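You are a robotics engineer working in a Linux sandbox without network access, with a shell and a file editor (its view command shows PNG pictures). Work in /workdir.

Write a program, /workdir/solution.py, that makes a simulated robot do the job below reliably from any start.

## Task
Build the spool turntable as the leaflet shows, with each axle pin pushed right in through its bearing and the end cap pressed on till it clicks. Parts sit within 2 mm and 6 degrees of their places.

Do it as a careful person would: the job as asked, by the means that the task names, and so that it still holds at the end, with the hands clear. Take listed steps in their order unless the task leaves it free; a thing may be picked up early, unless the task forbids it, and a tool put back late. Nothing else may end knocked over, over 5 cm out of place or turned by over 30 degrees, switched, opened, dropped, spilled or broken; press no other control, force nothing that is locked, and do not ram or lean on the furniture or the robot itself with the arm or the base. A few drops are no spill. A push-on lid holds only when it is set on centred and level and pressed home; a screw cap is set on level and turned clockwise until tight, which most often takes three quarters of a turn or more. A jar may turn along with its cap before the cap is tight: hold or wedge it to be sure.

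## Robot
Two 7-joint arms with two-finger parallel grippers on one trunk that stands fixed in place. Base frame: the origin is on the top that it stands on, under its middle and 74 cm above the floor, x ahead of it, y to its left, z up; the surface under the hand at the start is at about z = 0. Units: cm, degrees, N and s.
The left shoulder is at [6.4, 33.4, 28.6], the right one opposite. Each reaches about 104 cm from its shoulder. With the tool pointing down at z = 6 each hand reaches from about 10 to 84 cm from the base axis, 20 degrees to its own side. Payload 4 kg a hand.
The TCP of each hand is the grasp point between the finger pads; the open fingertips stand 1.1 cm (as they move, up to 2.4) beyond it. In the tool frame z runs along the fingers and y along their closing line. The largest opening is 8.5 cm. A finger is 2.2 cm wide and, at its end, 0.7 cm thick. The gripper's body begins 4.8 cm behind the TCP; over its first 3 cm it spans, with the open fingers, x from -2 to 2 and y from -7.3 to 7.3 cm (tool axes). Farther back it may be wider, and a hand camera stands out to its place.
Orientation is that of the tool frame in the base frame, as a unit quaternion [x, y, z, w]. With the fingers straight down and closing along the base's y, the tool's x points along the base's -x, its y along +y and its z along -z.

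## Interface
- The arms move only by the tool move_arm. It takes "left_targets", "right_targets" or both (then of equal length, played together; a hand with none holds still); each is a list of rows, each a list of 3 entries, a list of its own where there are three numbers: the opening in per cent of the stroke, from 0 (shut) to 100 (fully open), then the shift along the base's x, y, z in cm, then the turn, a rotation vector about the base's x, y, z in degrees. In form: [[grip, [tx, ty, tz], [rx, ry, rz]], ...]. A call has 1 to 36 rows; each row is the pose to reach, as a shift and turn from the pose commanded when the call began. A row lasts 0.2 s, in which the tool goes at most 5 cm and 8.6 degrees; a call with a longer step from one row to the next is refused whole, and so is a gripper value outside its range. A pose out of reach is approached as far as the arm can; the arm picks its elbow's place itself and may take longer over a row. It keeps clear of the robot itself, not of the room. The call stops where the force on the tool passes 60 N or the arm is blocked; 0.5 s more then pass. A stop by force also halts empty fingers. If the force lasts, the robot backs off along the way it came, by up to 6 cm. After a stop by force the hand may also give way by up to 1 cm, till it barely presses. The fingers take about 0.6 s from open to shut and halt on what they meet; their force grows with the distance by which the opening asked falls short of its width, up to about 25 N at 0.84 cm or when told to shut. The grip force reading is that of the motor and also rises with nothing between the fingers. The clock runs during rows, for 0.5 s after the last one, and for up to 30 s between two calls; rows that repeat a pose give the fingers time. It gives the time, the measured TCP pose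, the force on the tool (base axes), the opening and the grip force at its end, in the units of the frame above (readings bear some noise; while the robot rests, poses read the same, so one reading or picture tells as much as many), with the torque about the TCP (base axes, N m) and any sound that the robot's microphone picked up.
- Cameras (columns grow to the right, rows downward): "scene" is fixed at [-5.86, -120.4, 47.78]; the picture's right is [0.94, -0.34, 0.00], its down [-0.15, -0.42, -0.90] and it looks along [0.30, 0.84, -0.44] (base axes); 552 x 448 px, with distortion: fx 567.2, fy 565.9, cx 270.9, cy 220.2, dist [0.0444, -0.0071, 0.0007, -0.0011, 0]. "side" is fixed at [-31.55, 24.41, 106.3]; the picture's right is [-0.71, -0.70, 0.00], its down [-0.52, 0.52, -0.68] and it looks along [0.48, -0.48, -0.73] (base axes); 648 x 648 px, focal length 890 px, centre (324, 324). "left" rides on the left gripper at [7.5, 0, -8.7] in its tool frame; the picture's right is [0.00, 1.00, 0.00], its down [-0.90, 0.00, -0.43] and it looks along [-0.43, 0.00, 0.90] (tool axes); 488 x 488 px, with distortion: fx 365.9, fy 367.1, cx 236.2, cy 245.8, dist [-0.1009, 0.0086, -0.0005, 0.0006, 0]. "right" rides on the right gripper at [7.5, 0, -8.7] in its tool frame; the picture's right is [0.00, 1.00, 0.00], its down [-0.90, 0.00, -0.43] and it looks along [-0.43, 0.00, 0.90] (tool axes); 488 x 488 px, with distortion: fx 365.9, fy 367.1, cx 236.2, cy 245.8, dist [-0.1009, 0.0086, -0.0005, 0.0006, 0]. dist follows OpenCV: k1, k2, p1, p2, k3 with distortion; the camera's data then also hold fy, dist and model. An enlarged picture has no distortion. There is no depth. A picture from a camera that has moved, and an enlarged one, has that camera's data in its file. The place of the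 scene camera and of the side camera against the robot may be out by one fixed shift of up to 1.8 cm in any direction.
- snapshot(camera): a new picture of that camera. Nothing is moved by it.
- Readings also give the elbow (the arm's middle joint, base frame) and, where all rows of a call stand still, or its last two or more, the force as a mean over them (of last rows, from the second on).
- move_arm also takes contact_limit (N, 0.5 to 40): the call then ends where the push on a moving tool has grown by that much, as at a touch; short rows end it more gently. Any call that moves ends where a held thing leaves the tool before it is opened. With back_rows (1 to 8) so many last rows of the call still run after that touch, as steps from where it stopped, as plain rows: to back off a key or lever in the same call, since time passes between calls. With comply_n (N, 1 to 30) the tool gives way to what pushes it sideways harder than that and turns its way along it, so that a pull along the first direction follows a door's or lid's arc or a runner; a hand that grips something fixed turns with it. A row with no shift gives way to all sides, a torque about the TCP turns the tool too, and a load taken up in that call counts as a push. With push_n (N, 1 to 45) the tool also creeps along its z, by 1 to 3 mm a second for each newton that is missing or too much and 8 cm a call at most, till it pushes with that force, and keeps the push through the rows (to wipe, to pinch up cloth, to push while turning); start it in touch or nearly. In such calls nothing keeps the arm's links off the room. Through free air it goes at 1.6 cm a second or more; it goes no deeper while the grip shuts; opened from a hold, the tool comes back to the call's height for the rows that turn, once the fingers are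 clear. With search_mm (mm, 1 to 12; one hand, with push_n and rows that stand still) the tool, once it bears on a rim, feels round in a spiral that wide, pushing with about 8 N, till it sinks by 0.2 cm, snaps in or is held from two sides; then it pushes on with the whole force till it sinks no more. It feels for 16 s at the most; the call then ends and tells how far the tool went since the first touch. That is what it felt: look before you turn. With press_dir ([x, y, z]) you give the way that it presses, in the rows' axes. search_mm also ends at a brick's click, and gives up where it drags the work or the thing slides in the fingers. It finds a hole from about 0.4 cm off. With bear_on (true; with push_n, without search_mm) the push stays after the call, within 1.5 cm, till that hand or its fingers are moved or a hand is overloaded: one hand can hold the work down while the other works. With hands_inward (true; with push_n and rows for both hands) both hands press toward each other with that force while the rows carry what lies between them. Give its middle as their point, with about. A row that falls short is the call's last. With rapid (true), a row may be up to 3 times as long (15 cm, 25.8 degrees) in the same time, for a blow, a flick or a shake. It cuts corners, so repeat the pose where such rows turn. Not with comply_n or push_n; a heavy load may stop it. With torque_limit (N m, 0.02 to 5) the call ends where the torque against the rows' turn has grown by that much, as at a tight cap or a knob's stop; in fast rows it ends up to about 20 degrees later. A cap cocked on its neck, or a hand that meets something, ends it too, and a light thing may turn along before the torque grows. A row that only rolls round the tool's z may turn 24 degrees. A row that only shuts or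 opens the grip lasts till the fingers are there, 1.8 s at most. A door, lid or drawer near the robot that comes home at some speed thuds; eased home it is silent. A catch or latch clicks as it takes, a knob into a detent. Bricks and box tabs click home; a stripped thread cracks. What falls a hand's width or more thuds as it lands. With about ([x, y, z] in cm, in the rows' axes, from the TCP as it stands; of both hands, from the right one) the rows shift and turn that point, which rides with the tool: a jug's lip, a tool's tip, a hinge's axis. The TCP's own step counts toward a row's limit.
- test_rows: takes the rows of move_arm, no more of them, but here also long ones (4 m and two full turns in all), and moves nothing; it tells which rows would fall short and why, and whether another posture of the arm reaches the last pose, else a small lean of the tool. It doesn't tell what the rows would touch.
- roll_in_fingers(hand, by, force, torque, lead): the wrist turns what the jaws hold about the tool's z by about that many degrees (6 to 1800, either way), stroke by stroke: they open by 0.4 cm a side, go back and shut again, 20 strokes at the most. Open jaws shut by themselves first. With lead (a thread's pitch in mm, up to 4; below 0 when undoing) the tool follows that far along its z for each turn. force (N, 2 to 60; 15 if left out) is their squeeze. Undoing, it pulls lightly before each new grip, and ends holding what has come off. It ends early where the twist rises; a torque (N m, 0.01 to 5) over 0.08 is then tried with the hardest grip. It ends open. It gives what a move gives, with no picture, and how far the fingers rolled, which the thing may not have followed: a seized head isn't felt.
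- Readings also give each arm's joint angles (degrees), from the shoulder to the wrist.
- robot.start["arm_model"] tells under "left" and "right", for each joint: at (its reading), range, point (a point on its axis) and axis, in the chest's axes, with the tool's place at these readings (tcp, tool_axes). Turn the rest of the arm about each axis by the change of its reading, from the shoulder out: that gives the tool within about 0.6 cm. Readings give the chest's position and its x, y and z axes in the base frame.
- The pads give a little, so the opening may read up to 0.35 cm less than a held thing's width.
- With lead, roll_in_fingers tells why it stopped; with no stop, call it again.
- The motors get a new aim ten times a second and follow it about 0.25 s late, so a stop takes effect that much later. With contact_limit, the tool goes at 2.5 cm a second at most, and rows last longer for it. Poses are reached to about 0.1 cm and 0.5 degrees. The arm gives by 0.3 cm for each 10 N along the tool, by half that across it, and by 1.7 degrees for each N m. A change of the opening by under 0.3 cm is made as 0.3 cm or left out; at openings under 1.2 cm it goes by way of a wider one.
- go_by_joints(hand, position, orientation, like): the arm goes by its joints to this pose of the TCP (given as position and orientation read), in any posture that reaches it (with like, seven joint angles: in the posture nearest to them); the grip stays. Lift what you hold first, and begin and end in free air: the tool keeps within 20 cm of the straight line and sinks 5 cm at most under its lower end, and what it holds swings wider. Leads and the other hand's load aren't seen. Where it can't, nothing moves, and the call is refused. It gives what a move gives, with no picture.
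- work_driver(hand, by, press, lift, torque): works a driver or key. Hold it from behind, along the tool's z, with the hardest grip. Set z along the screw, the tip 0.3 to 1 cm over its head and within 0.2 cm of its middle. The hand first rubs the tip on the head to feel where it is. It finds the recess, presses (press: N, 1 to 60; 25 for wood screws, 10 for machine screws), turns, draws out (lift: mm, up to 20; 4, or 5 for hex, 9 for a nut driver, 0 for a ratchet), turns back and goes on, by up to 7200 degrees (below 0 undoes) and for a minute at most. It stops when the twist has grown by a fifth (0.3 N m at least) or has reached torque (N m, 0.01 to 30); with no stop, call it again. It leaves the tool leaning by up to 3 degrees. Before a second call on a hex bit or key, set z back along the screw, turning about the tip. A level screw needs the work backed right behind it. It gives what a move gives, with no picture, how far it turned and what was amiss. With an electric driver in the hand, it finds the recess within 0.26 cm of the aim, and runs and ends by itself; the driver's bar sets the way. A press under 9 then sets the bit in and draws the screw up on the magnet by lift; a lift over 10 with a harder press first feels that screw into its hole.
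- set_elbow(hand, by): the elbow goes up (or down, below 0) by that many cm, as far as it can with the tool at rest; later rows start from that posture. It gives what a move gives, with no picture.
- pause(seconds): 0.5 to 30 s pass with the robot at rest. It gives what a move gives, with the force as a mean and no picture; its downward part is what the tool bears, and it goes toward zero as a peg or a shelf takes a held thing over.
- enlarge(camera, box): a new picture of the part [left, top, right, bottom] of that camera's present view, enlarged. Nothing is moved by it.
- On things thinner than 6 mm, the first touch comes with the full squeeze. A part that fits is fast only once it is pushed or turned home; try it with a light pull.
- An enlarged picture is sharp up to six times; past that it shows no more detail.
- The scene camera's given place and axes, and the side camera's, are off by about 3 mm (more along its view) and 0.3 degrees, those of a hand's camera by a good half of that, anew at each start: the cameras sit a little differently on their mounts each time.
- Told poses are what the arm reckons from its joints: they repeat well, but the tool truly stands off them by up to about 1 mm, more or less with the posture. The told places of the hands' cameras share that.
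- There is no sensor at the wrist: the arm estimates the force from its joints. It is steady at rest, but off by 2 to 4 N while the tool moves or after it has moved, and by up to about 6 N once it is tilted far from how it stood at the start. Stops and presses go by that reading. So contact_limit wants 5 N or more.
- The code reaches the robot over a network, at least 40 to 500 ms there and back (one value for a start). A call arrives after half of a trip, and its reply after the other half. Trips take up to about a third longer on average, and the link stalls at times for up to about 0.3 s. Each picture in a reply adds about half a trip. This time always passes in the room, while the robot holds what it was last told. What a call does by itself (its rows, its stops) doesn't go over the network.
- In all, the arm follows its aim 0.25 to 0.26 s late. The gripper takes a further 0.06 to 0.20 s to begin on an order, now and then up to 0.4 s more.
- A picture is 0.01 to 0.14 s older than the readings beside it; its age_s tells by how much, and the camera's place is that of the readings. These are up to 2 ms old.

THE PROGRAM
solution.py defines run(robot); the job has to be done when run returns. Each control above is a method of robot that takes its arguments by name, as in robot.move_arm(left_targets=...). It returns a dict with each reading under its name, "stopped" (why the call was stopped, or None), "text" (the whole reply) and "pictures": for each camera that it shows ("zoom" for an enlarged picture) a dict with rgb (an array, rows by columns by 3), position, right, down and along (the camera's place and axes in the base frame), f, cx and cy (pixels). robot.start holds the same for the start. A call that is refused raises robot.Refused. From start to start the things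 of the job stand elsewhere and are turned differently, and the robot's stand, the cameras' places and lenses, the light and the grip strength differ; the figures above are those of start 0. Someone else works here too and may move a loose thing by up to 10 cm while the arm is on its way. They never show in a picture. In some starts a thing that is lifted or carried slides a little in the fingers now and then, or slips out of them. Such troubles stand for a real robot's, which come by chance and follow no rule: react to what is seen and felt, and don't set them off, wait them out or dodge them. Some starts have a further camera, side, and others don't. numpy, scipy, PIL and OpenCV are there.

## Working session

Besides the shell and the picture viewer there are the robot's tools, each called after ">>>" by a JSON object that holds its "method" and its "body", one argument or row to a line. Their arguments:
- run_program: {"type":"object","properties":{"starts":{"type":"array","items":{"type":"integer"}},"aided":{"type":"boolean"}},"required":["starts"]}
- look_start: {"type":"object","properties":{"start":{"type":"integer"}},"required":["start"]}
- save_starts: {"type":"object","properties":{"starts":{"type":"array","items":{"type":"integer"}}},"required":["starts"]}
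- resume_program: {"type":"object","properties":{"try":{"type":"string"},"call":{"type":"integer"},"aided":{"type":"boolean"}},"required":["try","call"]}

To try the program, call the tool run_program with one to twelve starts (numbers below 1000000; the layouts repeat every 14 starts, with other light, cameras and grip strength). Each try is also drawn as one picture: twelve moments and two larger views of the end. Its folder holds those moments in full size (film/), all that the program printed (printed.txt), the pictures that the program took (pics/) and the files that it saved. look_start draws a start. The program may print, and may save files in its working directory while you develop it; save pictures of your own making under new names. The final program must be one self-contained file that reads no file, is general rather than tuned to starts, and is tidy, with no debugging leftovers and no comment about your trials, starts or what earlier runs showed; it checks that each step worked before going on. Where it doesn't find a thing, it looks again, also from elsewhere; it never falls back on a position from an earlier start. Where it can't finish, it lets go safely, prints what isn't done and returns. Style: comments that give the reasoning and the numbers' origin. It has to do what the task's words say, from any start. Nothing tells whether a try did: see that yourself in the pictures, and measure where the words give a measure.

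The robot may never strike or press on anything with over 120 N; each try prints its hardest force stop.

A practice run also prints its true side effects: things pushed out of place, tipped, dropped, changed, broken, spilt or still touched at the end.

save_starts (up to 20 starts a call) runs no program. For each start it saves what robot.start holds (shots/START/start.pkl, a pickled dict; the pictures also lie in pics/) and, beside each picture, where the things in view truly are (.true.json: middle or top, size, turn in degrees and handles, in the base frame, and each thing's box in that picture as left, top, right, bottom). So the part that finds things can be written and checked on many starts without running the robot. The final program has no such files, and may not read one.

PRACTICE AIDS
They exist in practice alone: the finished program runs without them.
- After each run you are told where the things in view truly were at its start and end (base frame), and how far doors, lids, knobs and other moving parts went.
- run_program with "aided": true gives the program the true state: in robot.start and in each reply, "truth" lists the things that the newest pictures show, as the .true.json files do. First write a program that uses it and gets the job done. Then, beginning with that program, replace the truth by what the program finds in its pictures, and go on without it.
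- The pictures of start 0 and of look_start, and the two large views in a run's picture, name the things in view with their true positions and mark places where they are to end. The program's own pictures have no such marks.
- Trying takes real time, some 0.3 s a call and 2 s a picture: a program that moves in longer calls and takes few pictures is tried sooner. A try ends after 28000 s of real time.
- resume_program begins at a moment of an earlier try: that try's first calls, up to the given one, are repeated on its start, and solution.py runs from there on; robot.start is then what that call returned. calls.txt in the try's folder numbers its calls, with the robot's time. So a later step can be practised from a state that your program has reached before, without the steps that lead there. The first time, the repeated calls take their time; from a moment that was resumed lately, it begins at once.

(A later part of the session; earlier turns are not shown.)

```bash
cd /workdir; cat src/6_plan.py
```

```text
# ----------------------------------------------------------------------------------------------
# Planning: which hand takes a part how, and along which way it travels.
# ----------------------------------------------------------------------------------------------

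class Part:
    """What is known about one part of the turntable."""

    def __init__(self, kind, frame=None):
        self.kind, self.seat, self.local = kind, None, frame
        self.found = frame is not None           # if not, the pose is where it was last seen
        self.checked = False                     # seen in its seat since it was last disturbed
        self.pressed = False                     # felt or heard to be home
        self.shoves = 0                          # how often it was pushed out of a cramped spot

    @property
    def pose(self):
        """A part in a seat goes wherever the base goes."""
        return self.seat.origin @ self.local if self.seat else self.local

    @pose.setter
    def pose(self, frame):
        self.local = inverse(self.seat.origin) @ frame if self.seat else frame

    def set_seat(self, seat):
        frame, self.seat = self.pose, seat
        self.pose, self.checked, self.pressed = frame, False, False

    def bodies(self):
        return [(solid, self.pose) for solid in SHAPES[self.kind] if solid.faces is not None and self.found]


class Seat:
    """Where a part belongs, and the `way_out` from there to where it is just free of its neighbours.
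    Both are given in the frame of `holder`, the turntable base, or with none in the robot's frame."""

    def __init__(self, kind, name, frame, way_out, holder=None):
        self.kind, self.name, self.holder = kind, name, holder
        self.local, self.local_way_out = frame, np.array(way_out, float)

    @property
    def origin(self):
        return self.holder.pose if self.holder else pose()

    @property
    def pose(self):
        return self.origin @ self.local

    @property
    def way_out(self):
        return self.origin[:3, :3] @ self.local_way_out


def misfit(part, seat):
    """How far a part is from a seat: along its way out, across that (cm), and in angle."""
    offset, way = place_of(part.pose) - place_of(seat.pose), unit(seat.way_out)
    angle = angle_between(part.pose[:3, 2], seat.pose[:3, 2])
    return offset @ way, norm(np.cross(offset, way)), min(angle, 180 - angle) if part.kind == 'bearing' else angle


def is_in(part, seat):
    """The task's 2 mm and 6 degrees, plus the error of measuring. A pin holds once its tip is in the bearing."""
    along, across, angle = misfit(part, seat)
    return -0.4 < along < (1.2 if part.kind == 'pin' else 0.3) and across < 0.3 and angle < 10


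def leaflet_steps(base):
    """The leaflet's steps 2 to 6, each a list of seats. Each way out ends 4 mm clear."""
    def at_fork(fork, radius):
        # z points to the post, and a flat of the pin's hexagon head lies on top, as the leaflet draws it.
        return pose(rotation=turn(Z, 120 * fork)) @ pose([radius, 0, AXLE_HEIGHT], np.array([Y, -Z, -X]).T)

    def on_post(kind, name, height, underside):
        return [Seat(kind, name, pose(height * Z), (POST_TOP + 0.4 + underside - height) * Z, base)]

    # A bearing (radius 1.1, 0.7 thick) lies on the post's shoulder, and the platter on the three in the forks.
    return [[Seat('bearing', f'bearing {k + 1} in its fork', at_fork(k, FORK_RADIUS), 2.3 * Z, base)
             for k in range(3)],
            [Seat('pin', f'axle pin {k + 1}', at_fork(k, FORK_OUTSIDE), (PIN_SHANK + 0.4) * heading(120 * k), base)
             for k in range(3)],
            on_post('bearing', 'the bearing on the post', SHOULDER_TOP + 0.35, 0.35),
            on_post('platter', 'the platter', AXLE_HEIGHT + 1.1, 0.0),
            on_post('cap', 'the end cap', POST_TOP - 0.1, CAP_HEIGHT / 2)]


class Room:
    """All that a hand has to keep clear of."""

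    def __init__(self, arms):
        feet = [pose(arm.shoulder * [1, 1, 0]) for arm in arms]
        self.robot = [(solid, pose()) for solid in TRUNK] + [(COLUMN, foot) for foot in feet]
        self.guards = [(COLUMN_GUARD, foot) for foot in feet]
        self.rack, self.parts = [], []
        self.heights = np.full(GRID.shape[:2], 28.0)       # until the table has been seen
        self.table = np.zeros(GRID.shape[:2], bool)

    def bodies(self, without=()):
        return self.rack + [body for part in self.parts if part not in without for body in part.bodies()]

    def clearance(self, without=()):
        """For each cell of the table, the distance to the nearest thing."""
        standing = [self.robot[0], *self.robot[len(TRUNK):], *self.bodies(without)]
        return ndimage.distance_transform_edt(self.table & (self.heights == 0) & ~footprints(standing)) * CELL

    def is_clear(self, tools, width, margin, without=(), load=None):
        """Whether a hand at these poses keeps that margin. It grows behind the fingertips, where an
        error of angle counts for more. `load` gives the points of a held part in the tool frame."""
        def sweeps_free(local, guards):
            points = (local @ tools[:, :3, :3].transpose(0, 2, 1) + tools[:, None, :3, 3]).reshape(-1, 3)
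            margins = (margin + np.zeros(len(tools)))[:, None] + 0.05 * np.clip(-local[:, 2], 0, 14)
            return self.is_free(points, margins.ravel(), without, guards)

        tools = np.asarray(tools)
        hand = hand_points(round(min(width, OPEN), 1))
        return sweeps_free(hand, self.guards) and (load is None or sweeps_free(load, ()))

    def is_free(self, points, margins, without=(), guards=()):
        """Whether each point keeps its margin from the charted obstacles and from all known bodies."""
        if (points[:, 2] - margins < self.heights[cell_of(points)]).any() or (points[:, 0] + margins > WALL).any():
            return False
        low, high = points.min(0) - margins.max(), points.max(0) + margins.max()
        for solid, frame in chain(guards, self.robot, self.bodies(without)):
            corners = apply(frame, solid.corners)
            if (corners.max(0) > low).all() and (corners.min(0) < high).all():
                near = np.maximum(corners.min(0) - points, points - corners.max(0)).max(1) < margins
                if (solid.distance(apply(inverse(frame), points[near])) < margins[near]).any():
                    return False
        return True


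# For each kind: the width in the fingers, where along its axis it is held, and how far below that
# point the pads may reach, best first (what is there above rack, disc or table, less about 1.5 mm).
GRIPS = {'bearing': (2.2, 0.0, (0.9, 0.55, 0.24, 0.12)),
         'pin': (1.6, 0.0, (0.55, 0.45)),
         'cap': (2.2, 0.0, (0.55, 0.9)),
         'platter': (5.2, 1.3, (0.7,)),          # by its hub
         'base': (0.8, 5.0, (1.1,))}             # by its post
SPARE = 1.2          # how much wider than the part the fingers open
LET_GO = 0.6         # the same on letting go, where there is less room
BACK_OFF = 5.0       # from this far behind a grasp the part is in view past the fingertips
MOST_LEAN = 57.0     # a hand that leans more comes too near the table with its wrist
TRAVEL_HEIGHT = 10.0          # the fingers then pass over the post, wherever someone has put the base
BASE_LIFT = 0.7               # the base is carried just over the rack's plate
PARK_DISTANCE, PARK_HEIGHT = 39.0, 33.0          # clear of the leaflets, with the arm at ease
SPINS = np.array([pose(rotation=turn(Z, angle)) for angle in np.arange(0, 360, 7.5)])
TILTS = np.array([pose(rotation=turn(Y, angle)) for angle in np.arange(0, 360, 7.5)])
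FLIP = pose(rotation=turn(X, 180))


def lean_of(tools):
    return np.degrees(np.arccos(np.clip(-tools[..., 2, 2], -1, 1)))


def backed_off(tools, distance=BACK_OFF):
    return tools @ pose(-distance * Z)


def retreat(tool):
    return [tool, backed_off(tool, 2), backed_off(tool)]


def raised(tools, shift):
    return pose(shift) @ tools


def awkwardness(arm, tools, *passing):
    """The cost of working at these poses, which is infinite if they or those passed on the way are out
    of reach. A lean of 30 degrees is the unit of cost. Poses near one that has failed cost more."""
    lean = lean_of(tools)
    cost = np.where(lean < MOST_LEAN, (lean / 30) ** 2, np.inf) + arm.strain(tools)
    for failed in arm.shunned:
        alike = (tools[..., :3, :3] * failed[:3, :3]).sum((-2, -1)) > 1 + 2 * np.cos(np.radians(20))
        cost += 1.5 * (alike & (norm(tools[..., :3, 3] - place_of(failed), axis=-1) < 2.5))
    return cost + sum(np.where(np.isfinite(arm.strain(other)), 0, np.inf) for other in passing)


def is_lengthwise(grasp):
    """Whether the jaws close along the part's axis."""
    return abs(grasp[1, 2]) > 0.7


def held_width(kind, grasp):
    return PIN_HEAD + PIN_SHANK if is_lengthwise(grasp) else GRIPS[kind][0]


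def grasps(part):
    """Ways to take a part, as (family, cost, tool pose). Those of a family differ by a spin about the
    part's axis. The jaws close across that axis, but a pin in a tight spot can also be taken by its ends."""
    _, along, rooms = GRIPS[part.kind]
    axis = part.pose[:3, 2]
    across = unit(np.cross(Z, axis)) if abs(axis[2]) < 0.999 else unit(np.cross(axis, X))
    down = -np.sign(axis[2]) * axis if abs(axis[2]) > 0.7 else -Z
    upright = pose(apply(part.pose, along * Z), np.array([np.cross(across, axis), across, axis]).T)
    families = [upright @ SPINS[::2 if abs(axis[2]) > 0.9 else 1] @ tilted for tilted in TILTS]
    if part.kind == 'pin':
        families += [upright @ pose((PIN_SHANK - PIN_HEAD) / 2 * Z, turn(X, side)) @ tilted[None]
                     for side in (-90, 90) for tilted in TILTS]
    for family, tools in enumerate(families):
        # A sideways lean brings one finger low, which only the bearing's height leaves room for.
        level = abs(tools[:, 2, 1]) < (0.4 if part.kind == 'bearing' else 0.1)
        tools = tools[level & (lean_of(tools) < MOST_LEAN)]
        for tool, (rank, room), centred in product(tools, enumerate(rooms), (False, True)):
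            if part.kind == 'bearing' and min(abs(axis @ tool[:3, :3] @ unit(depth * Z - CAMERA_PLACE))
                                              for depth in (1.5, 1.5 + BACK_OFF)) < 0.25:
                continue                  # the camera would see the seal edge on
            # The part lies as far as it can from the pad's lower side edge and from its tip. One that is
            # to be tipped over may have to be centred, as the other side edge will then be the lower.
            down_x, down_z = unit((down @ tool[:3, :3])[[0, 2]])
            inset = 1.1 if centred else min(1.1, room / max(2 * abs(down_x), 1e-6))
            depth = (room - inset * abs(down_x)) / max(down_z, 1e-6)
            if down_z < 0.5 or centred and (abs(down_x) < 0.5 or depth < 0.1):
                continue
            tip = fingertip(held_width(part.kind, inverse(tool) @ part.pose))
            grasp = tool @ pose([-np.sign(down_x) * (1.1 - inset), 0, depth - tip])
            cost = 0.5 * (rank + centred)
            if family >= len(TILTS):
                cost += 0.5
            elif part.kind == 'pin' and abs(tool[:3, 2] @ axis) > 0.4:
                grasp, cost = shifted(grasp, -axis * PIN_HEAD / 2), cost + 3
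            elif part.kind == 'pin':
                # The pads stay 2.5 mm behind the head's face, so that the head reaches the fork first.
                pad = apply(grasp, box((-1.1, 1.1), [0], (tip, tip - 1.7)))
                grasp = shifted(grasp, -axis * (0.25 + ((pad - place_of(part.pose)) @ axis).max()))
                # Leaning toward the tip lifts the pads' edge off the head.
                cost += (down_x / (0.12 if tool[:3, 2] @ axis > 0 else 0.25)) ** 2
                # With the camera on the tip's side it also sees the base.
                cost += 0.3 if tool[:3, 0] @ axis < 0 else 0
            yield (family, rank, centred), cost, grasp


def placings(arm, seat, grasp):
    """The part's poses that suit a seat (it may spin about its axis), the tool poses, and their cost."""
    frames = seat.pose @ SPINS
    extra = np.zeros(len(SPINS))
    if seat.kind == 'bearing':
        # Either face may lead. In a fork it may also be let go 3.5 mm early, where the pads need that.
        frames, extra = np.vstack([frames, seat.pose @ FLIP @ SPINS]), np.tile(extra, 2)
        if abs(seat.pose[2, 2]) < 0.5:
            frames, extra = np.vstack([frames, raised(frames, 0.35 * Z)]), np.r_[extra, extra + 1.0]
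    elif seat.kind == 'pin':
        extra[np.arange(len(SPINS)) % 8 != 0] = 3.5 if seat.holder else 1.0        # no flat on top
    if not seat.holder and seat.kind in ('pin', 'cap'):
        # Tipping a part over on the table takes a little fall, or the pads would touch first.
        frames, extra = np.vstack([frames, raised(frames, 0.9 * Z)]), np.r_[extra, extra + 3.0]
    tools = frames @ inverse(grasp)
    cost = extra + awkwardness(arm, tools, raised(tools, seat.way_out), raised(tools, seat.way_out + 4 * Z),
                               backed_off(tools))
    return frames, tools, cost


def clear_placings(room, arm, part, seat, grasp):
    """(cost, the part's pose) for the placings at which the hand touches nothing, the best first."""
    frames, tools, cost = placings(arm, seat, grasp)
    width = held_width(part.kind, grasp)
    if seat.holder and is_lengthwise(grasp):
        return
    for index in np.argsort(cost)[:min(20, np.isfinite(cost).sum())]:
        tool = tools[index]
        entry = shifted(tool, seat.way_out)
        way_in = [shifted(entry, 4 * Z), entry, shifted(tool, seat.way_out / 2)]
        if room.is_clear(retreat(tool), width + LET_GO, 0.08, [part]) and room.is_clear(way_in, width, 0.08, [part]):
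            yield cost[index], frames[index]


def placing_cost(room, arm, part, seat, grasp):
    return next(clear_placings(room, arm, part, seat, grasp), [np.inf])[0]


class Plan:
    """A hand takes a part with that grasp and brings it to a seat."""

    def __init__(self, cost, arm, part, seat, grasp):
        self.cost, self.arm, self.part, self.seat = cost, arm, part, seat
        self.grasp = grasp           # the part's pose in the tool frame


def cheapest(plans):
    return min(filter(None, plans), key=lambda plan: plan.cost, default=None)


def plan_transfer(room, arms, part, seat):
    """The best way for one hand to bring a part to a seat, or None."""
    def in_hand(tool):
        return inverse(tool) @ part.pose

    ways = list(grasps(part))
    if not ways:
        return None
    tools = np.array([tool for _, _, tool in ways])
    options = []
    for arm in arms:
        at_seat = {}
        at_parts = awkwardness(arm, tools, backed_off(tools), raised(tools, 7 * Z))
        for (family, cost, tool), at_part in zip(ways, at_parts):
            if np.isfinite(at_part):
                if family not in at_seat:
                    at_seat[family] = placings(arm, seat, in_hand(tool))[2].min()
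                options.append((cost + at_part + at_seat[family], cost + at_part, arm, family, tool))
    options = sorted((option for option in options if np.isfinite(option[0])), key=lambda option: option[0])
    # These costs ignore obstacles, which are slow to test; so test the best options only.
    best, placed = None, {}
    for least, cost, arm, family, tool in options[:500]:
        if best and least > best.cost - 0.05:
            break
        grasp = in_hand(tool)
        passed, width = retreat(tool) + [shifted(tool, 3 * Z)], held_width(part.kind, grasp) + SPARE
        if placed.get((arm, family), True) and room.is_clear(passed, width, 0.06, [part]):
            if (arm, family) not in placed:
                placed[arm, family] = next(clear_placings(room, arm, part, seat, grasp), None)
            if placed[arm, family] and (not best or cost + placed[arm, family][0] < best.cost):
                best = Plan(cost + placed[arm, family][0], arm, part, seat, grasp)
    return best


def carrying(start, end, step=2.0, turn_step=15.0):
    """The base's poses on its way from one place on the table to another."""
    start, end = shifted(start, BASE_LIFT * Z), shifted(end, BASE_LIFT * Z)
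    return np.array([start] + straight(start, end, step, turn_step))


def plan_base_move(room, arms, base, frame):
    """The best way to take the base by its post, with all that is on it, to that pose; or None."""
    carried = [base] + [part for part in room.parts if part.seat]
    frames = carrying(base.pose, frame)
    load = np.vstack([apply(inverse(base.pose) @ part.pose, PART_POINTS[part.kind]) for part in carried])
    points = np.vstack([apply(passed, load) for passed in frames])
    if not room.is_free(points, np.full(len(points), 0.3), carried):
        return None
    holds = np.array([inverse(base.pose) @ tool for _, _, tool in grasps(base)])
    tools = frames @ holds[:, None]
    options = [(cost, arm, path) for arm in arms
               for cost, path in zip(awkwardness(arm, tools, backed_off(tools)).max(1), tools) if np.isfinite(cost)]
    for cost, arm, path in sorted(options, key=lambda option: option[0])[:40]:
        if room.is_clear([*path, *backed_off(path[[0, -1]])], GRIPS['base'][0] + SPARE, 0.3, carried):
            return Plan(cost, arm, base, Seat('base', 'a handier place', frame, BASE_LIFT * Z),
                        inverse(path[0]) @ frames[0])
    return None


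def travel_height(arm):
    """The TCP's height at which the load passes a cm over the post. A bearing that slips out can bounce
    off the base and roll off the table, so it goes round the post, a cm over the other bearings."""
    if not arm.load:
        return TRAVEL_HEIGHT
    hang = arm.tool[2, 3] - apply(arm.load.pose, PART_POINTS[arm.load.kind])[:, 2].min()
    return hang + 3.7 if arm.load.kind == 'bearing' else max(hang + POST_TOP + 1, TRAVEL_HEIGHT)


def routes(room, arm, goal, width):
    """Paths to a pose that keep clear of everything, the shortest first. They go up, across and down,
    and if need be by way of stops at which the hand hangs straight down and has room to spin."""
    without, load, low = [], None, travel_height(arm)
    if arm.load:
        without, load = [arm.load], apply(arm.grasp, PART_POINTS[arm.load.kind])

    def passable(path, margin, load):
        # An arm that starts past a limit has to be let out of it.
        in_reach = np.isfinite(arm.strain(np.array(path)))[0 if np.isfinite(arm.strain(arm.tool)) else 3:].all()
        return in_reach and room.is_clear(path, width, margin, without, load)

    def climb(tool):
        """Straight up, or back along the fingers where something is overhead."""
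        for direction in (Z, tool[:3, 2] / tool[2, 2]):
            path = straight(tool, shifted(tool, direction * max(low - tool[2, 3], 0)), 2.5)
            if passable(path, 0.05, None):
                return path
        return [tool]

    @lru_cache(maxsize=None)
    def leg(a, b):
        path = arm.swing(stops[a], stops[b])
        # The ends may lie close to something; the margin for the arm's lag grows away from them.
        count = np.arange(len(path))
        from_ends = np.minimum(count + 1 if a == 0 else 3, count[::-1] if b == 1 else 3)
        return path if passable(path, np.minimum(0.06 + 0.28 * from_ends, 0.9), load) else None

    up, down = climb(arm.tool), climb(goal)
    ends = np.array([arm.coordinates(up[-1]), arm.coordinates(down[-1])])
    stops = [*ends] + [end + [0, 0, rise, 0, 0, 0] for end in ends for rise in (4, 12)]
    stops += [np.array([distance, bearing + aside, height, 0, 0, spin])
              for distance in (30, PARK_DISTANCE, 50, 60) for bearing in ends[:, 1] for aside in (-25, -10, 0, 10, 25)
              for height in {low, TRAVEL_HEIGHT, 20, PARK_HEIGHT} for spin in ends[:, 5]]
    # 20 degrees of spin count as a cm of way.
    places = np.array([[*place_of(arm.tool_at(stop)), stop[5] / 20] for stop in stops])
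    # Each stop counts as 8 cm of way. A load is kept low, so that it falls only a little if it slips out.
    lengths = norm(places[:, None] - places, axis=2) + 8 + (places[:, 2] if arm.load else 0)
    # Test only the legs of the shortest way, and strike out those that are blocked.
    for _ in range(600):
        before = dijkstra(lengths, indices=0, return_predecessors=True)[1]
        order = [1]
        while order[0] > 0:
            order.insert(0, before[order[0]])
        if order[0] < 0:
            return
        blocked = [stop for stop in order[1:-1] if not leg(stop, stop)]
        lengths[:, blocked] = 0
        if not blocked:
            legs = list(zip(order, order[1:]))
            bad = next((pair for pair in legs if not leg(*pair)), None)
            if not bad:
                # The corners are repeated, or the arm would cut them.
                across = [tool for pair in legs for tool in leg(*pair) + leg(*pair)[-1:]]
                yield up + up[-1:] + across + down[-2::-1] + [goal]
            lengths[bad or max(legs, key=lambda pair: lengths[pair])] = 0


def easiest(room, arms, tools, width, without=()):
    """(arm, tool pose) for those poses that a hand can reach and back away from, the easiest first."""
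    tools = np.array(tools)
    options = []
    for arm in arms:
        way, spin = norm(tools[:, :3, 3] - place_of(arm.tool), axis=1), 1 - tools[:, :3, 0] @ arm.tool[:3, 0]
        costs = awkwardness(arm, tools, backed_off(tools)) + way / 100 + spin / 8
        options += [(cost, arm, tool) for cost, tool in zip(costs, tools) if np.isfinite(cost)]
    for _, arm, tool in sorted(options, key=lambda option: option[0]):
        if room.is_clear(retreat(tool), width, 0.08, [*without, arm.load]):
            yield arm, tool


def in_view(room, tool, target):
    """Whether that point lies in the open part of the hand camera's view, with 3 cm free around it."""
    eye = apply(tool, CAMERA_PLACE)
    across, down, depth = CAMERA_AXES @ (apply(inverse(tool), target) - CAMERA_PLACE)
    # The picture reaches to a slope of 0.66, and the fingers fill its lower part.
    if not (abs(across) < 0.45 * depth and -0.45 * depth < down < 0.1 * depth):
        return False
    shares = np.linspace(0.2, 0.9, 15)
    return room.is_free(target + shares[:, None] * (eye - target), 3 * (1 - shares), room.parts)


def viewpoints(room, arms, target, distance, sights=()):
    """(arm, tool pose) from which that point can be seen from about that far, each along a new line of sight."""
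    rotations = [tool_rotation(yaw, pitch) for yaw in range(0, 360, 15) for pitch in (-15, 0, 15, 30)]
    ahead = CAMERA_PLACE + distance * CAMERA_AXES[2]
    tools = [pose(target - rotation @ ahead, rotation) for rotation in rotations]
    here = [(arm, arm.tool) for arm in arms if 0.7 < norm(apply(arm.tool, CAMERA_PLACE) - target) / distance < 1.4]
    sights = list(sights)
    for source in (here, easiest(room, arms, tools, OPEN)):
        for arm, tool in source:
            sight = target - apply(tool, CAMERA_PLACE)
            if all(angle_between(sight, other) > 25 for other in sights) and in_view(room, tool, target):
                sights.append(sight)
                yield arm, tool


def spare_places(room, arms, part, near):
    """Places on the table, 6 cm apart, with room for the fingers around a part. The first are those
    near that point where both hands work with ease, which is about 48 cm from their shoulders."""
    places = GRID[::4, ::4][room.clearance([part])[::4, ::4] > max(RADII[part.kind] + 1.5, 5.0)]
    costs = norm(places - near[:2], axis=1) / 20
    costs += sum(np.minimum(((norm(places - arm.shoulder[:2], axis=1) - 48) / 17) ** 2, 2) for arm in arms)
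    while np.isfinite(costs).any():
        place = places[costs.argmin()]
        costs[norm(places - place, axis=1) < 6] = np.inf
        yield place


def resting_poses(kind, place):
    """The ways in which a part can lie on the table there; the first are those in which it is laid out."""
    def spun(height, rotation, angles):
        return [pose([*place[:2], height], turn(Z, angle) @ rotation) for angle in angles]

    upright, on_side, upside_down = np.eye(3), np.array([Y, Z, X]).T, FLIP[:3, :3]
    if kind == 'base':
        return spun(0, upright, range(0, 120, 20))
    if kind == 'platter':
        return spun(0, upright, [0])
    if kind == 'bearing':
        return spun(0.35, upright, [0]) + spun(1.1, on_side, range(0, 180, 30))
    if kind == 'cap':
        return (spun(CAP_HEIGHT / 2, upright, [0]) + spun(1.1, on_side, range(0, 360, 45))
                + spun(CAP_HEIGHT / 2, upside_down, [0]))
    # A pin lies on a flat of its head or stands on it. Its origin is 4.5 mm from the middle of what one sees.
    lying = [frame @ pose(0.45 * Z) for frame in spun(0.7, on_side, range(0, 360, 30))]
    return lying + spun(PIN_HEAD, upright, [0, 30])


def at_rest(kind, frame, floor):
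    """A measured pose, made exact if the part about lies in one of those ways on a floor of that height."""
    spins = SPINS[::8] if kind == 'pin' else SPINS
    for resting in resting_poses(kind, place_of(frame)):
        rise = floor + resting[2, 3] - frame[2, 3]
        up = max((resting @ spins)[:, 2, :3] @ frame[:3, :3].T, key=lambda way: way[2])
        if abs(rise) < 0.3 and angle_between(up, Z) < 10:
            righting = turn(unit(np.cross(up, Z)), angle_between(up, Z))
            return pose(place_of(frame) + rise * Z, righting @ frame[:3, :3])
    return frame
```

```bash
cd /workdir; cat src/7_scene.py
```

```text
# ----------------------------------------------------------------------------------------------
# Keeping track of the parts.
# ----------------------------------------------------------------------------------------------

# Views that together cover the table in front of the leaflets and around the arms' columns: the hand's
# bearing from its shoulder, and its spin. An idle hand is parked at its first view.
SURVEY = {'left': [(45, 30), (-40, -110), (-65, 0)],
          'right': [(-80, 0), (-120, 0), (-50, -40), (-20, -55), (20, 55), (50, 40), (70, 0)]}

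# How much of a part's outline must lie on edges. Bare steel mirrors its surroundings, so it gives least.
SUPPORT = {'base': 0.62, 'bearing': 0.45, 'pin': 0.65, 'platter': 0.6, 'cap': 0.6}


class Scene:
    """The hands, the parts and what is known of their places."""

    def __init__(self, robot):
        self.arms = [Arm(robot, name) for name in ('left', 'right')]
        self.room = Room(self.arms)
        self.base, self.platter, self.cap = Part('base'), Part('platter'), Part('cap')
        self.bearings, self.pins = [Part('bearing') for _ in range(4)], [Part('pin') for _ in range(3)]
        self.room.parts = [self.base, *self.bearings, *self.pins, self.platter, self.cap]
        self.overview, self.explained = None, []

    # ---- Getting about

    def route(self, arm, goal, *then):
        """Bring a hand to a pose from which it can go on to the others. Returns False if there is no way."""
        if arm.is_at(goal, 0.15, 1.5):
            return True
        width = max(arm.width, arm.grip * OPEN / 100)
        for attempt, path in enumerate(islice(routes(self.room, arm, goal, width), 4)):
            if attempt == 1:
                arm.raise_elbow()
            if arm.would_reach(path, then):
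                arm.follow(path)
                return True
        arm.shunned.append([goal, *then][-1])
        return False

    @staticmethod
    def survey_pose(arm, bearing, spin):
        return arm.tool_at([PARK_DISTANCE, bearing, PARK_HEIGHT, 0, 0, spin])

    def park(self, arm):
        if not self.route(arm, self.survey_pose(arm, *SURVEY[arm.name][0])):
            raise Setback(f'the {arm.name} hand cannot get out of the way')

    def travel(self, arm, goal, *then):
        """Like route, after the other hand has made room."""
        for other in self.arms:
            if other is not arm:
                self.park(other)
        return self.route(arm, goal, *then)

    def visits(self, target, distance, count, arms=None, sights=()):
        """Bring a hand to one viewpoint after another. A platter in the fingers blocks the view."""
        arms = [arm for arm in arms or self.arms if arm.load is not self.platter]
        ways = islice(viewpoints(self.room, arms, target, distance, sights), count + 3)
        return islice((arm for arm, tool in ways if self.travel(arm, tool)), count)

    # ---- Parts whose places are about known

    def sight(self, arm, part, guesses, spread, reach, axes=np.eye(3)):
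        """Take a picture of a part and fit its shape, starting from each guess."""
        shape = SHAPES[part.kind]
        corners = np.vstack([apply(guess, solid.corners) for guess in guesses for solid in shape])
        picture = arm.look(corners, reach + 0.3)
        others = self.room.robot + self.room.bodies(without=[part])
        return max((fit(picture, shape, guess, spread, reach, others, axes) for guess in guesses),
                   key=lambda found: found.score)

    def locate(self, arm, part, reach):
        """Measure a part that rests within `reach` of where it was. Its height is known from what it
        rests on, to within the 1 mm by which the hand's pose may be off. Returns False if the hand
        hides too much of it to tell."""
        covered = part is self.base and self.platter.seat          # the platter then tells where the base is
        seen = self.platter if covered else part
        lean = 3.0 if part.kind == 'bearing' else 0.3              # a bearing has play in its slot
        # A bearing's rings lie close together, and can catch an outline that starts far off.
        shifts = [0 * Z] + [reach / 2 * heading(angle) for angle in range(0, 360, 90) if part.kind == 'bearing']
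        found = self.sight(arm, seen, [shifted(seen.pose, shift) for shift in shifts],
                           [reach, reach, 0.06, lean, lean, 8 * reach], reach)
        if part is self.base and found.length < 20:                # of about 70 cm in all
            return False
        if found.support < SUPPORT[seen.kind]:
            part.found = False
            raise Setback(f'the {part.kind} is not where it was')
        part.pose = shifted(part.pose, level_shift(seen.pose, found.pose)) if covered else found.pose
        return True

    def locate_base(self, arm):
        """Measure the base with this hand, so that the errors of the arm cancel. Returns False if
        the hand had to leave its place for that."""
        if self.locate(arm, self.base, 0.8):
            return True
        if any(self.locate(arm, self.base, 0.8) for _ in self.visits(place_of(self.base.pose), 24, 2, [arm])):
            return False
        raise Setback('the base is hidden')

    def base_gave_way(self, arm, shift):
        """Whether the base has gone along with most of that shift."""
        before = self.base.pose
        found = self.sight(arm, self.base, [before, shifted(before, shift)], [0.3, 0.3, 0.02, 0.2, 0.2, 2], 0.3)
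        if found.support >= SUPPORT['base']:
            self.base.pose = found.pose
        return (place_of(self.base.pose) - place_of(before)) @ shift > 0.5 * shift @ shift

    def measure_load(self, arm):
        """Measure the part in the fingers. The pads centre it and keep its axis parallel to them, but it
        may slide or swivel between them."""
        part = arm.load
        guesses, axes, roll = [part.pose], arm.tool[:3, :3], 0.5
        if part.kind == 'pin' and not is_lengthwise(arm.grasp):
            # A pin lies on a flat, so it is taken across its corners (1.61 cm). In the fingers it may roll
            # onto its flats (1.40 cm) and sink by 2.5 mm. The opening tells how far it has rolled.
            for _ in range(5):
                if 1.44 < arm.width < 1.57:          # it is rolling just now, and can't be measured
                    arm.wait(1.0)
            was = (azimuth(arm.grasp[1]) + 30) % 60 - 30
            now = 30.0 if arm.width < 1.5 else 0.0
            rolled = part.pose @ pose(rotation=turn(Z, was - now))
            guesses = [rolled, shifted(rolled, 0.25 * arm.tool[:3, 2])] if abs(abs(was) - now) > 15 else [rolled]
            axes, roll = np.array([rolled[:3, 2], axes[:, 1], np.cross(rolled[:3, 2], axes[:, 1])]).T, 4.0
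        if part is self.cap:
            guesses.append(part.pose @ FLIP)             # it is nearly alike at both ends
        # First look where it should be, then further afield.
        for reach, swivel in ((0.3, 8), (0.9, 30)):
            starts = [pose(place_of(guess), turn(axes[:, 1], angle) @ guess[:3, :3])
                      for guess in guesses for angle in (0, -swivel, swivel)]
            found = self.sight(arm, part, starts, [reach / 2, 0.03, reach / 2, roll, 20 * reach, 0.5], reach, axes)
            if found.support >= SUPPORT[part.kind]:
                part.pose, arm.grasp = found.pose, inverse(arm.tool) @ found.pose
                return
        raise Setback(f'the {part.kind} in the fingers is unclear')

    def inspect(self, part):
        """Look at a part in its seat, which leaves it little freedom except along its way out."""
        seat = part.seat
        place, way = place_of(seat.pose), seat.way_out
        at_hand = [arm for arm in self.arms if level_distance(place_of(arm.tool), place) < 4 and arm.tool[2, 3] < 15]
        for arm in chain(at_hand, self.visits(place, 17, 3)):
            if self.locate(arm, self.base, 0.8):
                guesses = [pose(place_of(seat.pose) + out * unit(way), part.pose[:3, :3]) for out in (0, 0.5, 1)]
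                found = self.sight(arm, part, guesses, [0.4, 0.06, 0.06, 3, 3, 3], 0.4, axes_along(way))
                if found.support >= max(SUPPORT[part.kind], 0.5):
                    part.pose = found.pose
                    part.checked = is_in(part, seat)
                    if part.checked:
                        return
        part.set_seat(None)
        part.found = False
        raise Setback(f'the {part.kind} is not in its place')

    def doubt_all(self):
        """After the base has been moved or struck, each part on it has to be seen in its seat again."""
        for part in self.room.parts:
            part.checked = False

    # ---- The first look round

    def sweep(self, offset):
        """Bring the hands to views from all over the table, with their bearings changed by `offset`."""
        for arm in self.arms:
            for bearing, spin in SURVEY[arm.name][::-1 if arm.name == 'left' else 1]:
                if not arm.load and self.travel(arm, self.survey_pose(arm, bearing + offset, spin)):
                    yield arm

    def calibrate(self, arm, pictures):
        """The camera's place on the hand, and the colour of the table in its pictures."""
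        arm.mounts += [mount for mount in map(measure_mount, pictures) if mount is not None]
        blueness = []
        for picture in pictures:
            picture.eye = apply(picture.tool, arm.mount)
            rows, columns = picture.rgb.shape[:2]
            ground = picture.on_level(np.stack(np.meshgrid(np.arange(columns), np.arange(rows)), -1), 0)
            # The robot stands on the table, and most of what lies just in front of it is bare.
            bare = (abs(ground[..., 0] - 17) < 13) & (abs(ground[..., 1]) < 45)
            blueness.append(picture.blueness()[bare & ~picture.covered_by(picture.hand + self.room.robot)])
        arm.table_blueness = np.median(np.concatenate(blueness))

    def candidates(self, view, kind):
        """Places in a top view where a part of that kind may lie."""
        ground = grown(footprints(self.room.bodies()), 0.5)
        if kind in ('base', 'platter'):
            centre = view.disc('orange' if kind == 'base' else 'grey', RADII[kind], ground)
            return [] if centre is None else [centre]
        # Seen from above a pin covers 4 cm2, the cap 3 to 7, and a bearing 1.5 to 4, not all of it bright.
        colour, *areas = {'pin': ('green', 1.2, 8), 'cap': ('red', 2, 10), 'bearing': ('steel', 0.4, 7)}[kind]
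        return [points.mean(0) for points in view.blobs(view.share(colour), *areas, ground)]

    def identify(self, part, place):
        """Look closely, and if need be again from elsewhere, at whether and how the part lies on the table there."""
        for arm in self.visits(np.array([*place, 0.5]), 30, 2):
            found = self.sight(arm, part, resting_poses(part.kind, place), [0.7, 0.7, 0.1, 1, 1, 15], 0.8)
            if found.support >= SUPPORT[part.kind]:
                if part is self.base and part.pose is not None:
                    # The three forks look alike; take it that the base has turned as little as may be.
                    found.pose = max(found.pose @ SPINS[::16], key=lambda frame: frame[:3, 0] @ part.pose[:3, 0])
                part.pose, part.found = found.pose, True
                return True
        return False

    def set_rack(self, rack):
        self.room.rack = [(solid, rack) for solid in RACK]
        for bearing, frame in zip(self.bearings, RACK_BEARINGS):
            bearing.pose, bearing.found = rack @ frame, True

    def measure_rack(self, rack):
        """The top view gives the rack to about a cm. A close look at the flat bearing does better."""
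        flat = self.bearings[-1]
        guesses = [flat.pose @ pose(shift * X) for shift in (-0.8, 0, 0.8)]
        for arm in self.visits(place_of(flat.pose), 25, 2):
            found = self.sight(arm, flat, guesses, [0.5, 0.5, 0.05, 1, 1, 1], 0.6)
            if self.may_be(flat, found, 0.75):          # lying flat, it shows its whole seal
                self.set_rack(shifted(rack, level_shift(flat.pose, found.pose)))
                return

    def chart(self, bodies):
        """Whatever the survey showed on the table, other than these bodies, becomes an obstacle."""
        self.explained += bodies
        # Slanted views smear a thing by up to 2 cm beyond its foot.
        self.room.table, heights = self.overview.obstacles(grown(footprints(self.explained), 2.0))
        self.room.heights = cv2.dilate(heights, ring_kernel(0, 0.75))

    def survey(self):
        """Map the table and find the parts. A second round, from other places, adds what the first missed."""
        for arm in self.arms:
            # Nothing is known yet, so only go up, and in from the wall.
            arm.go(shifted(arm.tool, max(PARK_HEIGHT - arm.tool[2, 3], 0) * Z), 3.0)
            arm.go(self.survey_pose(arm, *arm.coordinates(arm.tool)[[1, 5]]), 3.0)
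        pictures = []
        for offset in (0, 15):
            pictures += [(arm, arm.look()) for arm in self.sweep(offset)]
            for arm in self.arms:
                self.calibrate(arm, [picture for taker, picture in pictures if taker is arm])
            view = TopView()
            for arm, picture in pictures:
                view.add(picture, arm.table_blueness, self.room.robot)
            places = {kind: self.candidates(view, kind) for kind in ('base', 'pin', 'platter', 'cap')}
            discs = [(Solid(rings((RADII[kind], 0))), pose([*place, 0]))
                     for kind in places for place in places[kind][:3 if kind == 'pin' else 1]]
            rack = view.rack(grown(footprints(discs), 0.25))
            if rack is not None and len(places['pin']) >= 3 and all(places.values()):
                break
        self.overview = view
        if rack is not None:
            self.set_rack(rack)
        self.chart(self.room.robot + self.room.rack + discs)
        if rack is not None:
            self.measure_rack(rack)
        for kind in places:
            for place in places[kind]:
                missing = [part for part in self.room.parts if part.kind == kind and not part.found]
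                if missing:
                    self.identify(missing[0], place)

    # ---- Parts that someone has moved, or that have fallen

    def outlooks(self, part):
        """(arm, places where the part may be) for view after view: first round its last place, then everywhere."""
        last, rounds = np.zeros(2), [self.sweep(0), self.sweep(15)]
        if part.pose is not None:
            last = part.pose[:2, 3]
            rounds[:0] = [self.visits(np.array([*last, 0]), distance, 3) for distance in (30, 45)]
        for arm in chain(*rounds):
            if not arm.load and arm.grip < 100:
                arm.open_to(OPEN)
            view = TopView()
            view.add(arm.look(), arm.table_blueness, self.room.robot + self.lookalikes(part))
            places = [place for place in self.candidates(view, part.kind) if self.room.table[cell_of(place)]]
            yield arm, sorted(places, key=lambda place: norm(place - last))[:3]

    def lookalikes(self, part):
        """Known bodies that could be taken for a lost part. The rack and the post glint like a bearing."""
        if part in (self.base, self.platter):
            return []
        bodies = [body for other in (*self.bearings, *self.pins, self.cap) for body in other.bodies()]
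        if part.kind == 'bearing':
            bodies += self.room.rack + ([(POST[1], self.base.pose)] if self.base.found else [])
        return bodies

    def landings(self, kind, eye, place):
        """Poses in which a part that is seen toward that place may lie, on the table or on what stands there."""
        ray = np.linspace(eye, [*place, 0.5], 150)
        landed = ray[:, 2] < 0.501
        for solid, frame in self.room.bodies():
            if solid.radius > HUB_RADIUS and kind != 'platter':
                landed |= solid.distance(apply(inverse(frame), ray)) < 0.5
        point = ray[landed.argmax()]
        frames = [shifted(frame, (point[2] - 0.5) * Z) for frame in resting_poses(kind, point)]
        if kind == 'platter':           # it may lean on the base
            middle = ray[np.argmax(ray[:, 2] < 3)]
            frames += [pose(middle, turn(heading(angle), lean)) for angle in range(0, 360, 45) for lean in (12, 30)]
        return frames

    def may_be(self, part, found, support):
        """Whether a fit shows this part and not another of its kind. Under 4 cm of outline fits anywhere."""
        twins = [other for other in self.room.parts if other.found and other is not part and other.kind == part.kind]
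        return (found.support > support and found.length > 4
                and all(norm(place_of(twin.pose) - place_of(found.pose)) > 1 for twin in twins))

    def triangulate(self, part, seats):
        """The pose of a part that may lie anywhere and anyhow. One view gives the line on which it
        lies, and a second, from another side, how far along that line."""
        reach = 1.2 if part is self.platter else 0.7
        for count, (arm, places) in enumerate(self.outlooks(part)):
            eye = arm.eye
            choices = [self.landings(part.kind, eye, place) for place in places]
            if count < 3 and part.pose is not None:
                # It may also be where it was, or have fallen straight down from there.
                last = place_of(part.pose)
                choices += [[part.pose], self.landings(part.kind, eye, last[:2])]
                choices += [[seat.pose] for seat in seats if level_distance(place_of(seat.pose), last) < 3]
            leads = [self.sight(arm, part, guesses, [1.5, 0.6, 0.6, 12, 12, 12], reach,
                                axes_along(place_of(guesses[0]) - eye)) for guesses in choices]
            leads = [lead for lead in leads if self.may_be(part, lead, SUPPORT[part.kind])]
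            for lead in sorted(leads, key=lambda lead: -lead.score)[:2]:
                sight = place_of(lead.pose) - eye
                guesses = [lead.pose, lead.pose @ FLIP] if part is self.cap else [lead.pose]
                for other in self.visits(place_of(lead.pose), 22, 2, sights=[sight]):
                    found = self.sight(other, part, guesses, [1.0, 0.1, 0.1, 8, 8, 8], 0.7, axes_along(sight))
                    if self.may_be(part, found, max(SUPPORT[part.kind], 0.6)):
                        return at_rest(part.kind, found.pose, BASE_TOP if self.is_over_base(found.pose) else 0)
        raise Failure(f'the {part.kind} cannot be found')

    def is_over_base(self, frame, radius=0.0):
        return self.base.found and level_distance(place_of(frame), place_of(self.base.pose)) < BASE_RADIUS + radius

    def search(self, part, seats):
        """Find a lost part, which may also have fallen into one of these seats."""
        unseen = part.pose is None
        if part is not self.base:
            part.pose, part.found = self.triangulate(part, seats), True
            part.set_seat(next((seat for seat in seats if is_in(part, seat)), None))
        elif self.platter.seat:
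            # The platter hides the base. If it is level and at its height, the base is under it.
            frame, part.found = self.triangulate(self.platter, []), True
            if abs(frame[2, 3] - self.platter.pose[2, 3]) < 0.4 and angle_between(frame[:3, 2], Z) < 4:
                part.pose = shifted(part.pose, level_shift(self.platter.pose, frame))
            else:
                self.platter.set_seat(None)
                self.platter.pose = frame
        elif any(self.identify(part, place) for _, places in self.outlooks(part) for place in places):
            self.doubt_all()
        else:
            raise Failure('the base cannot be found')
        if unseen:
            self.chart(part.bodies())
```

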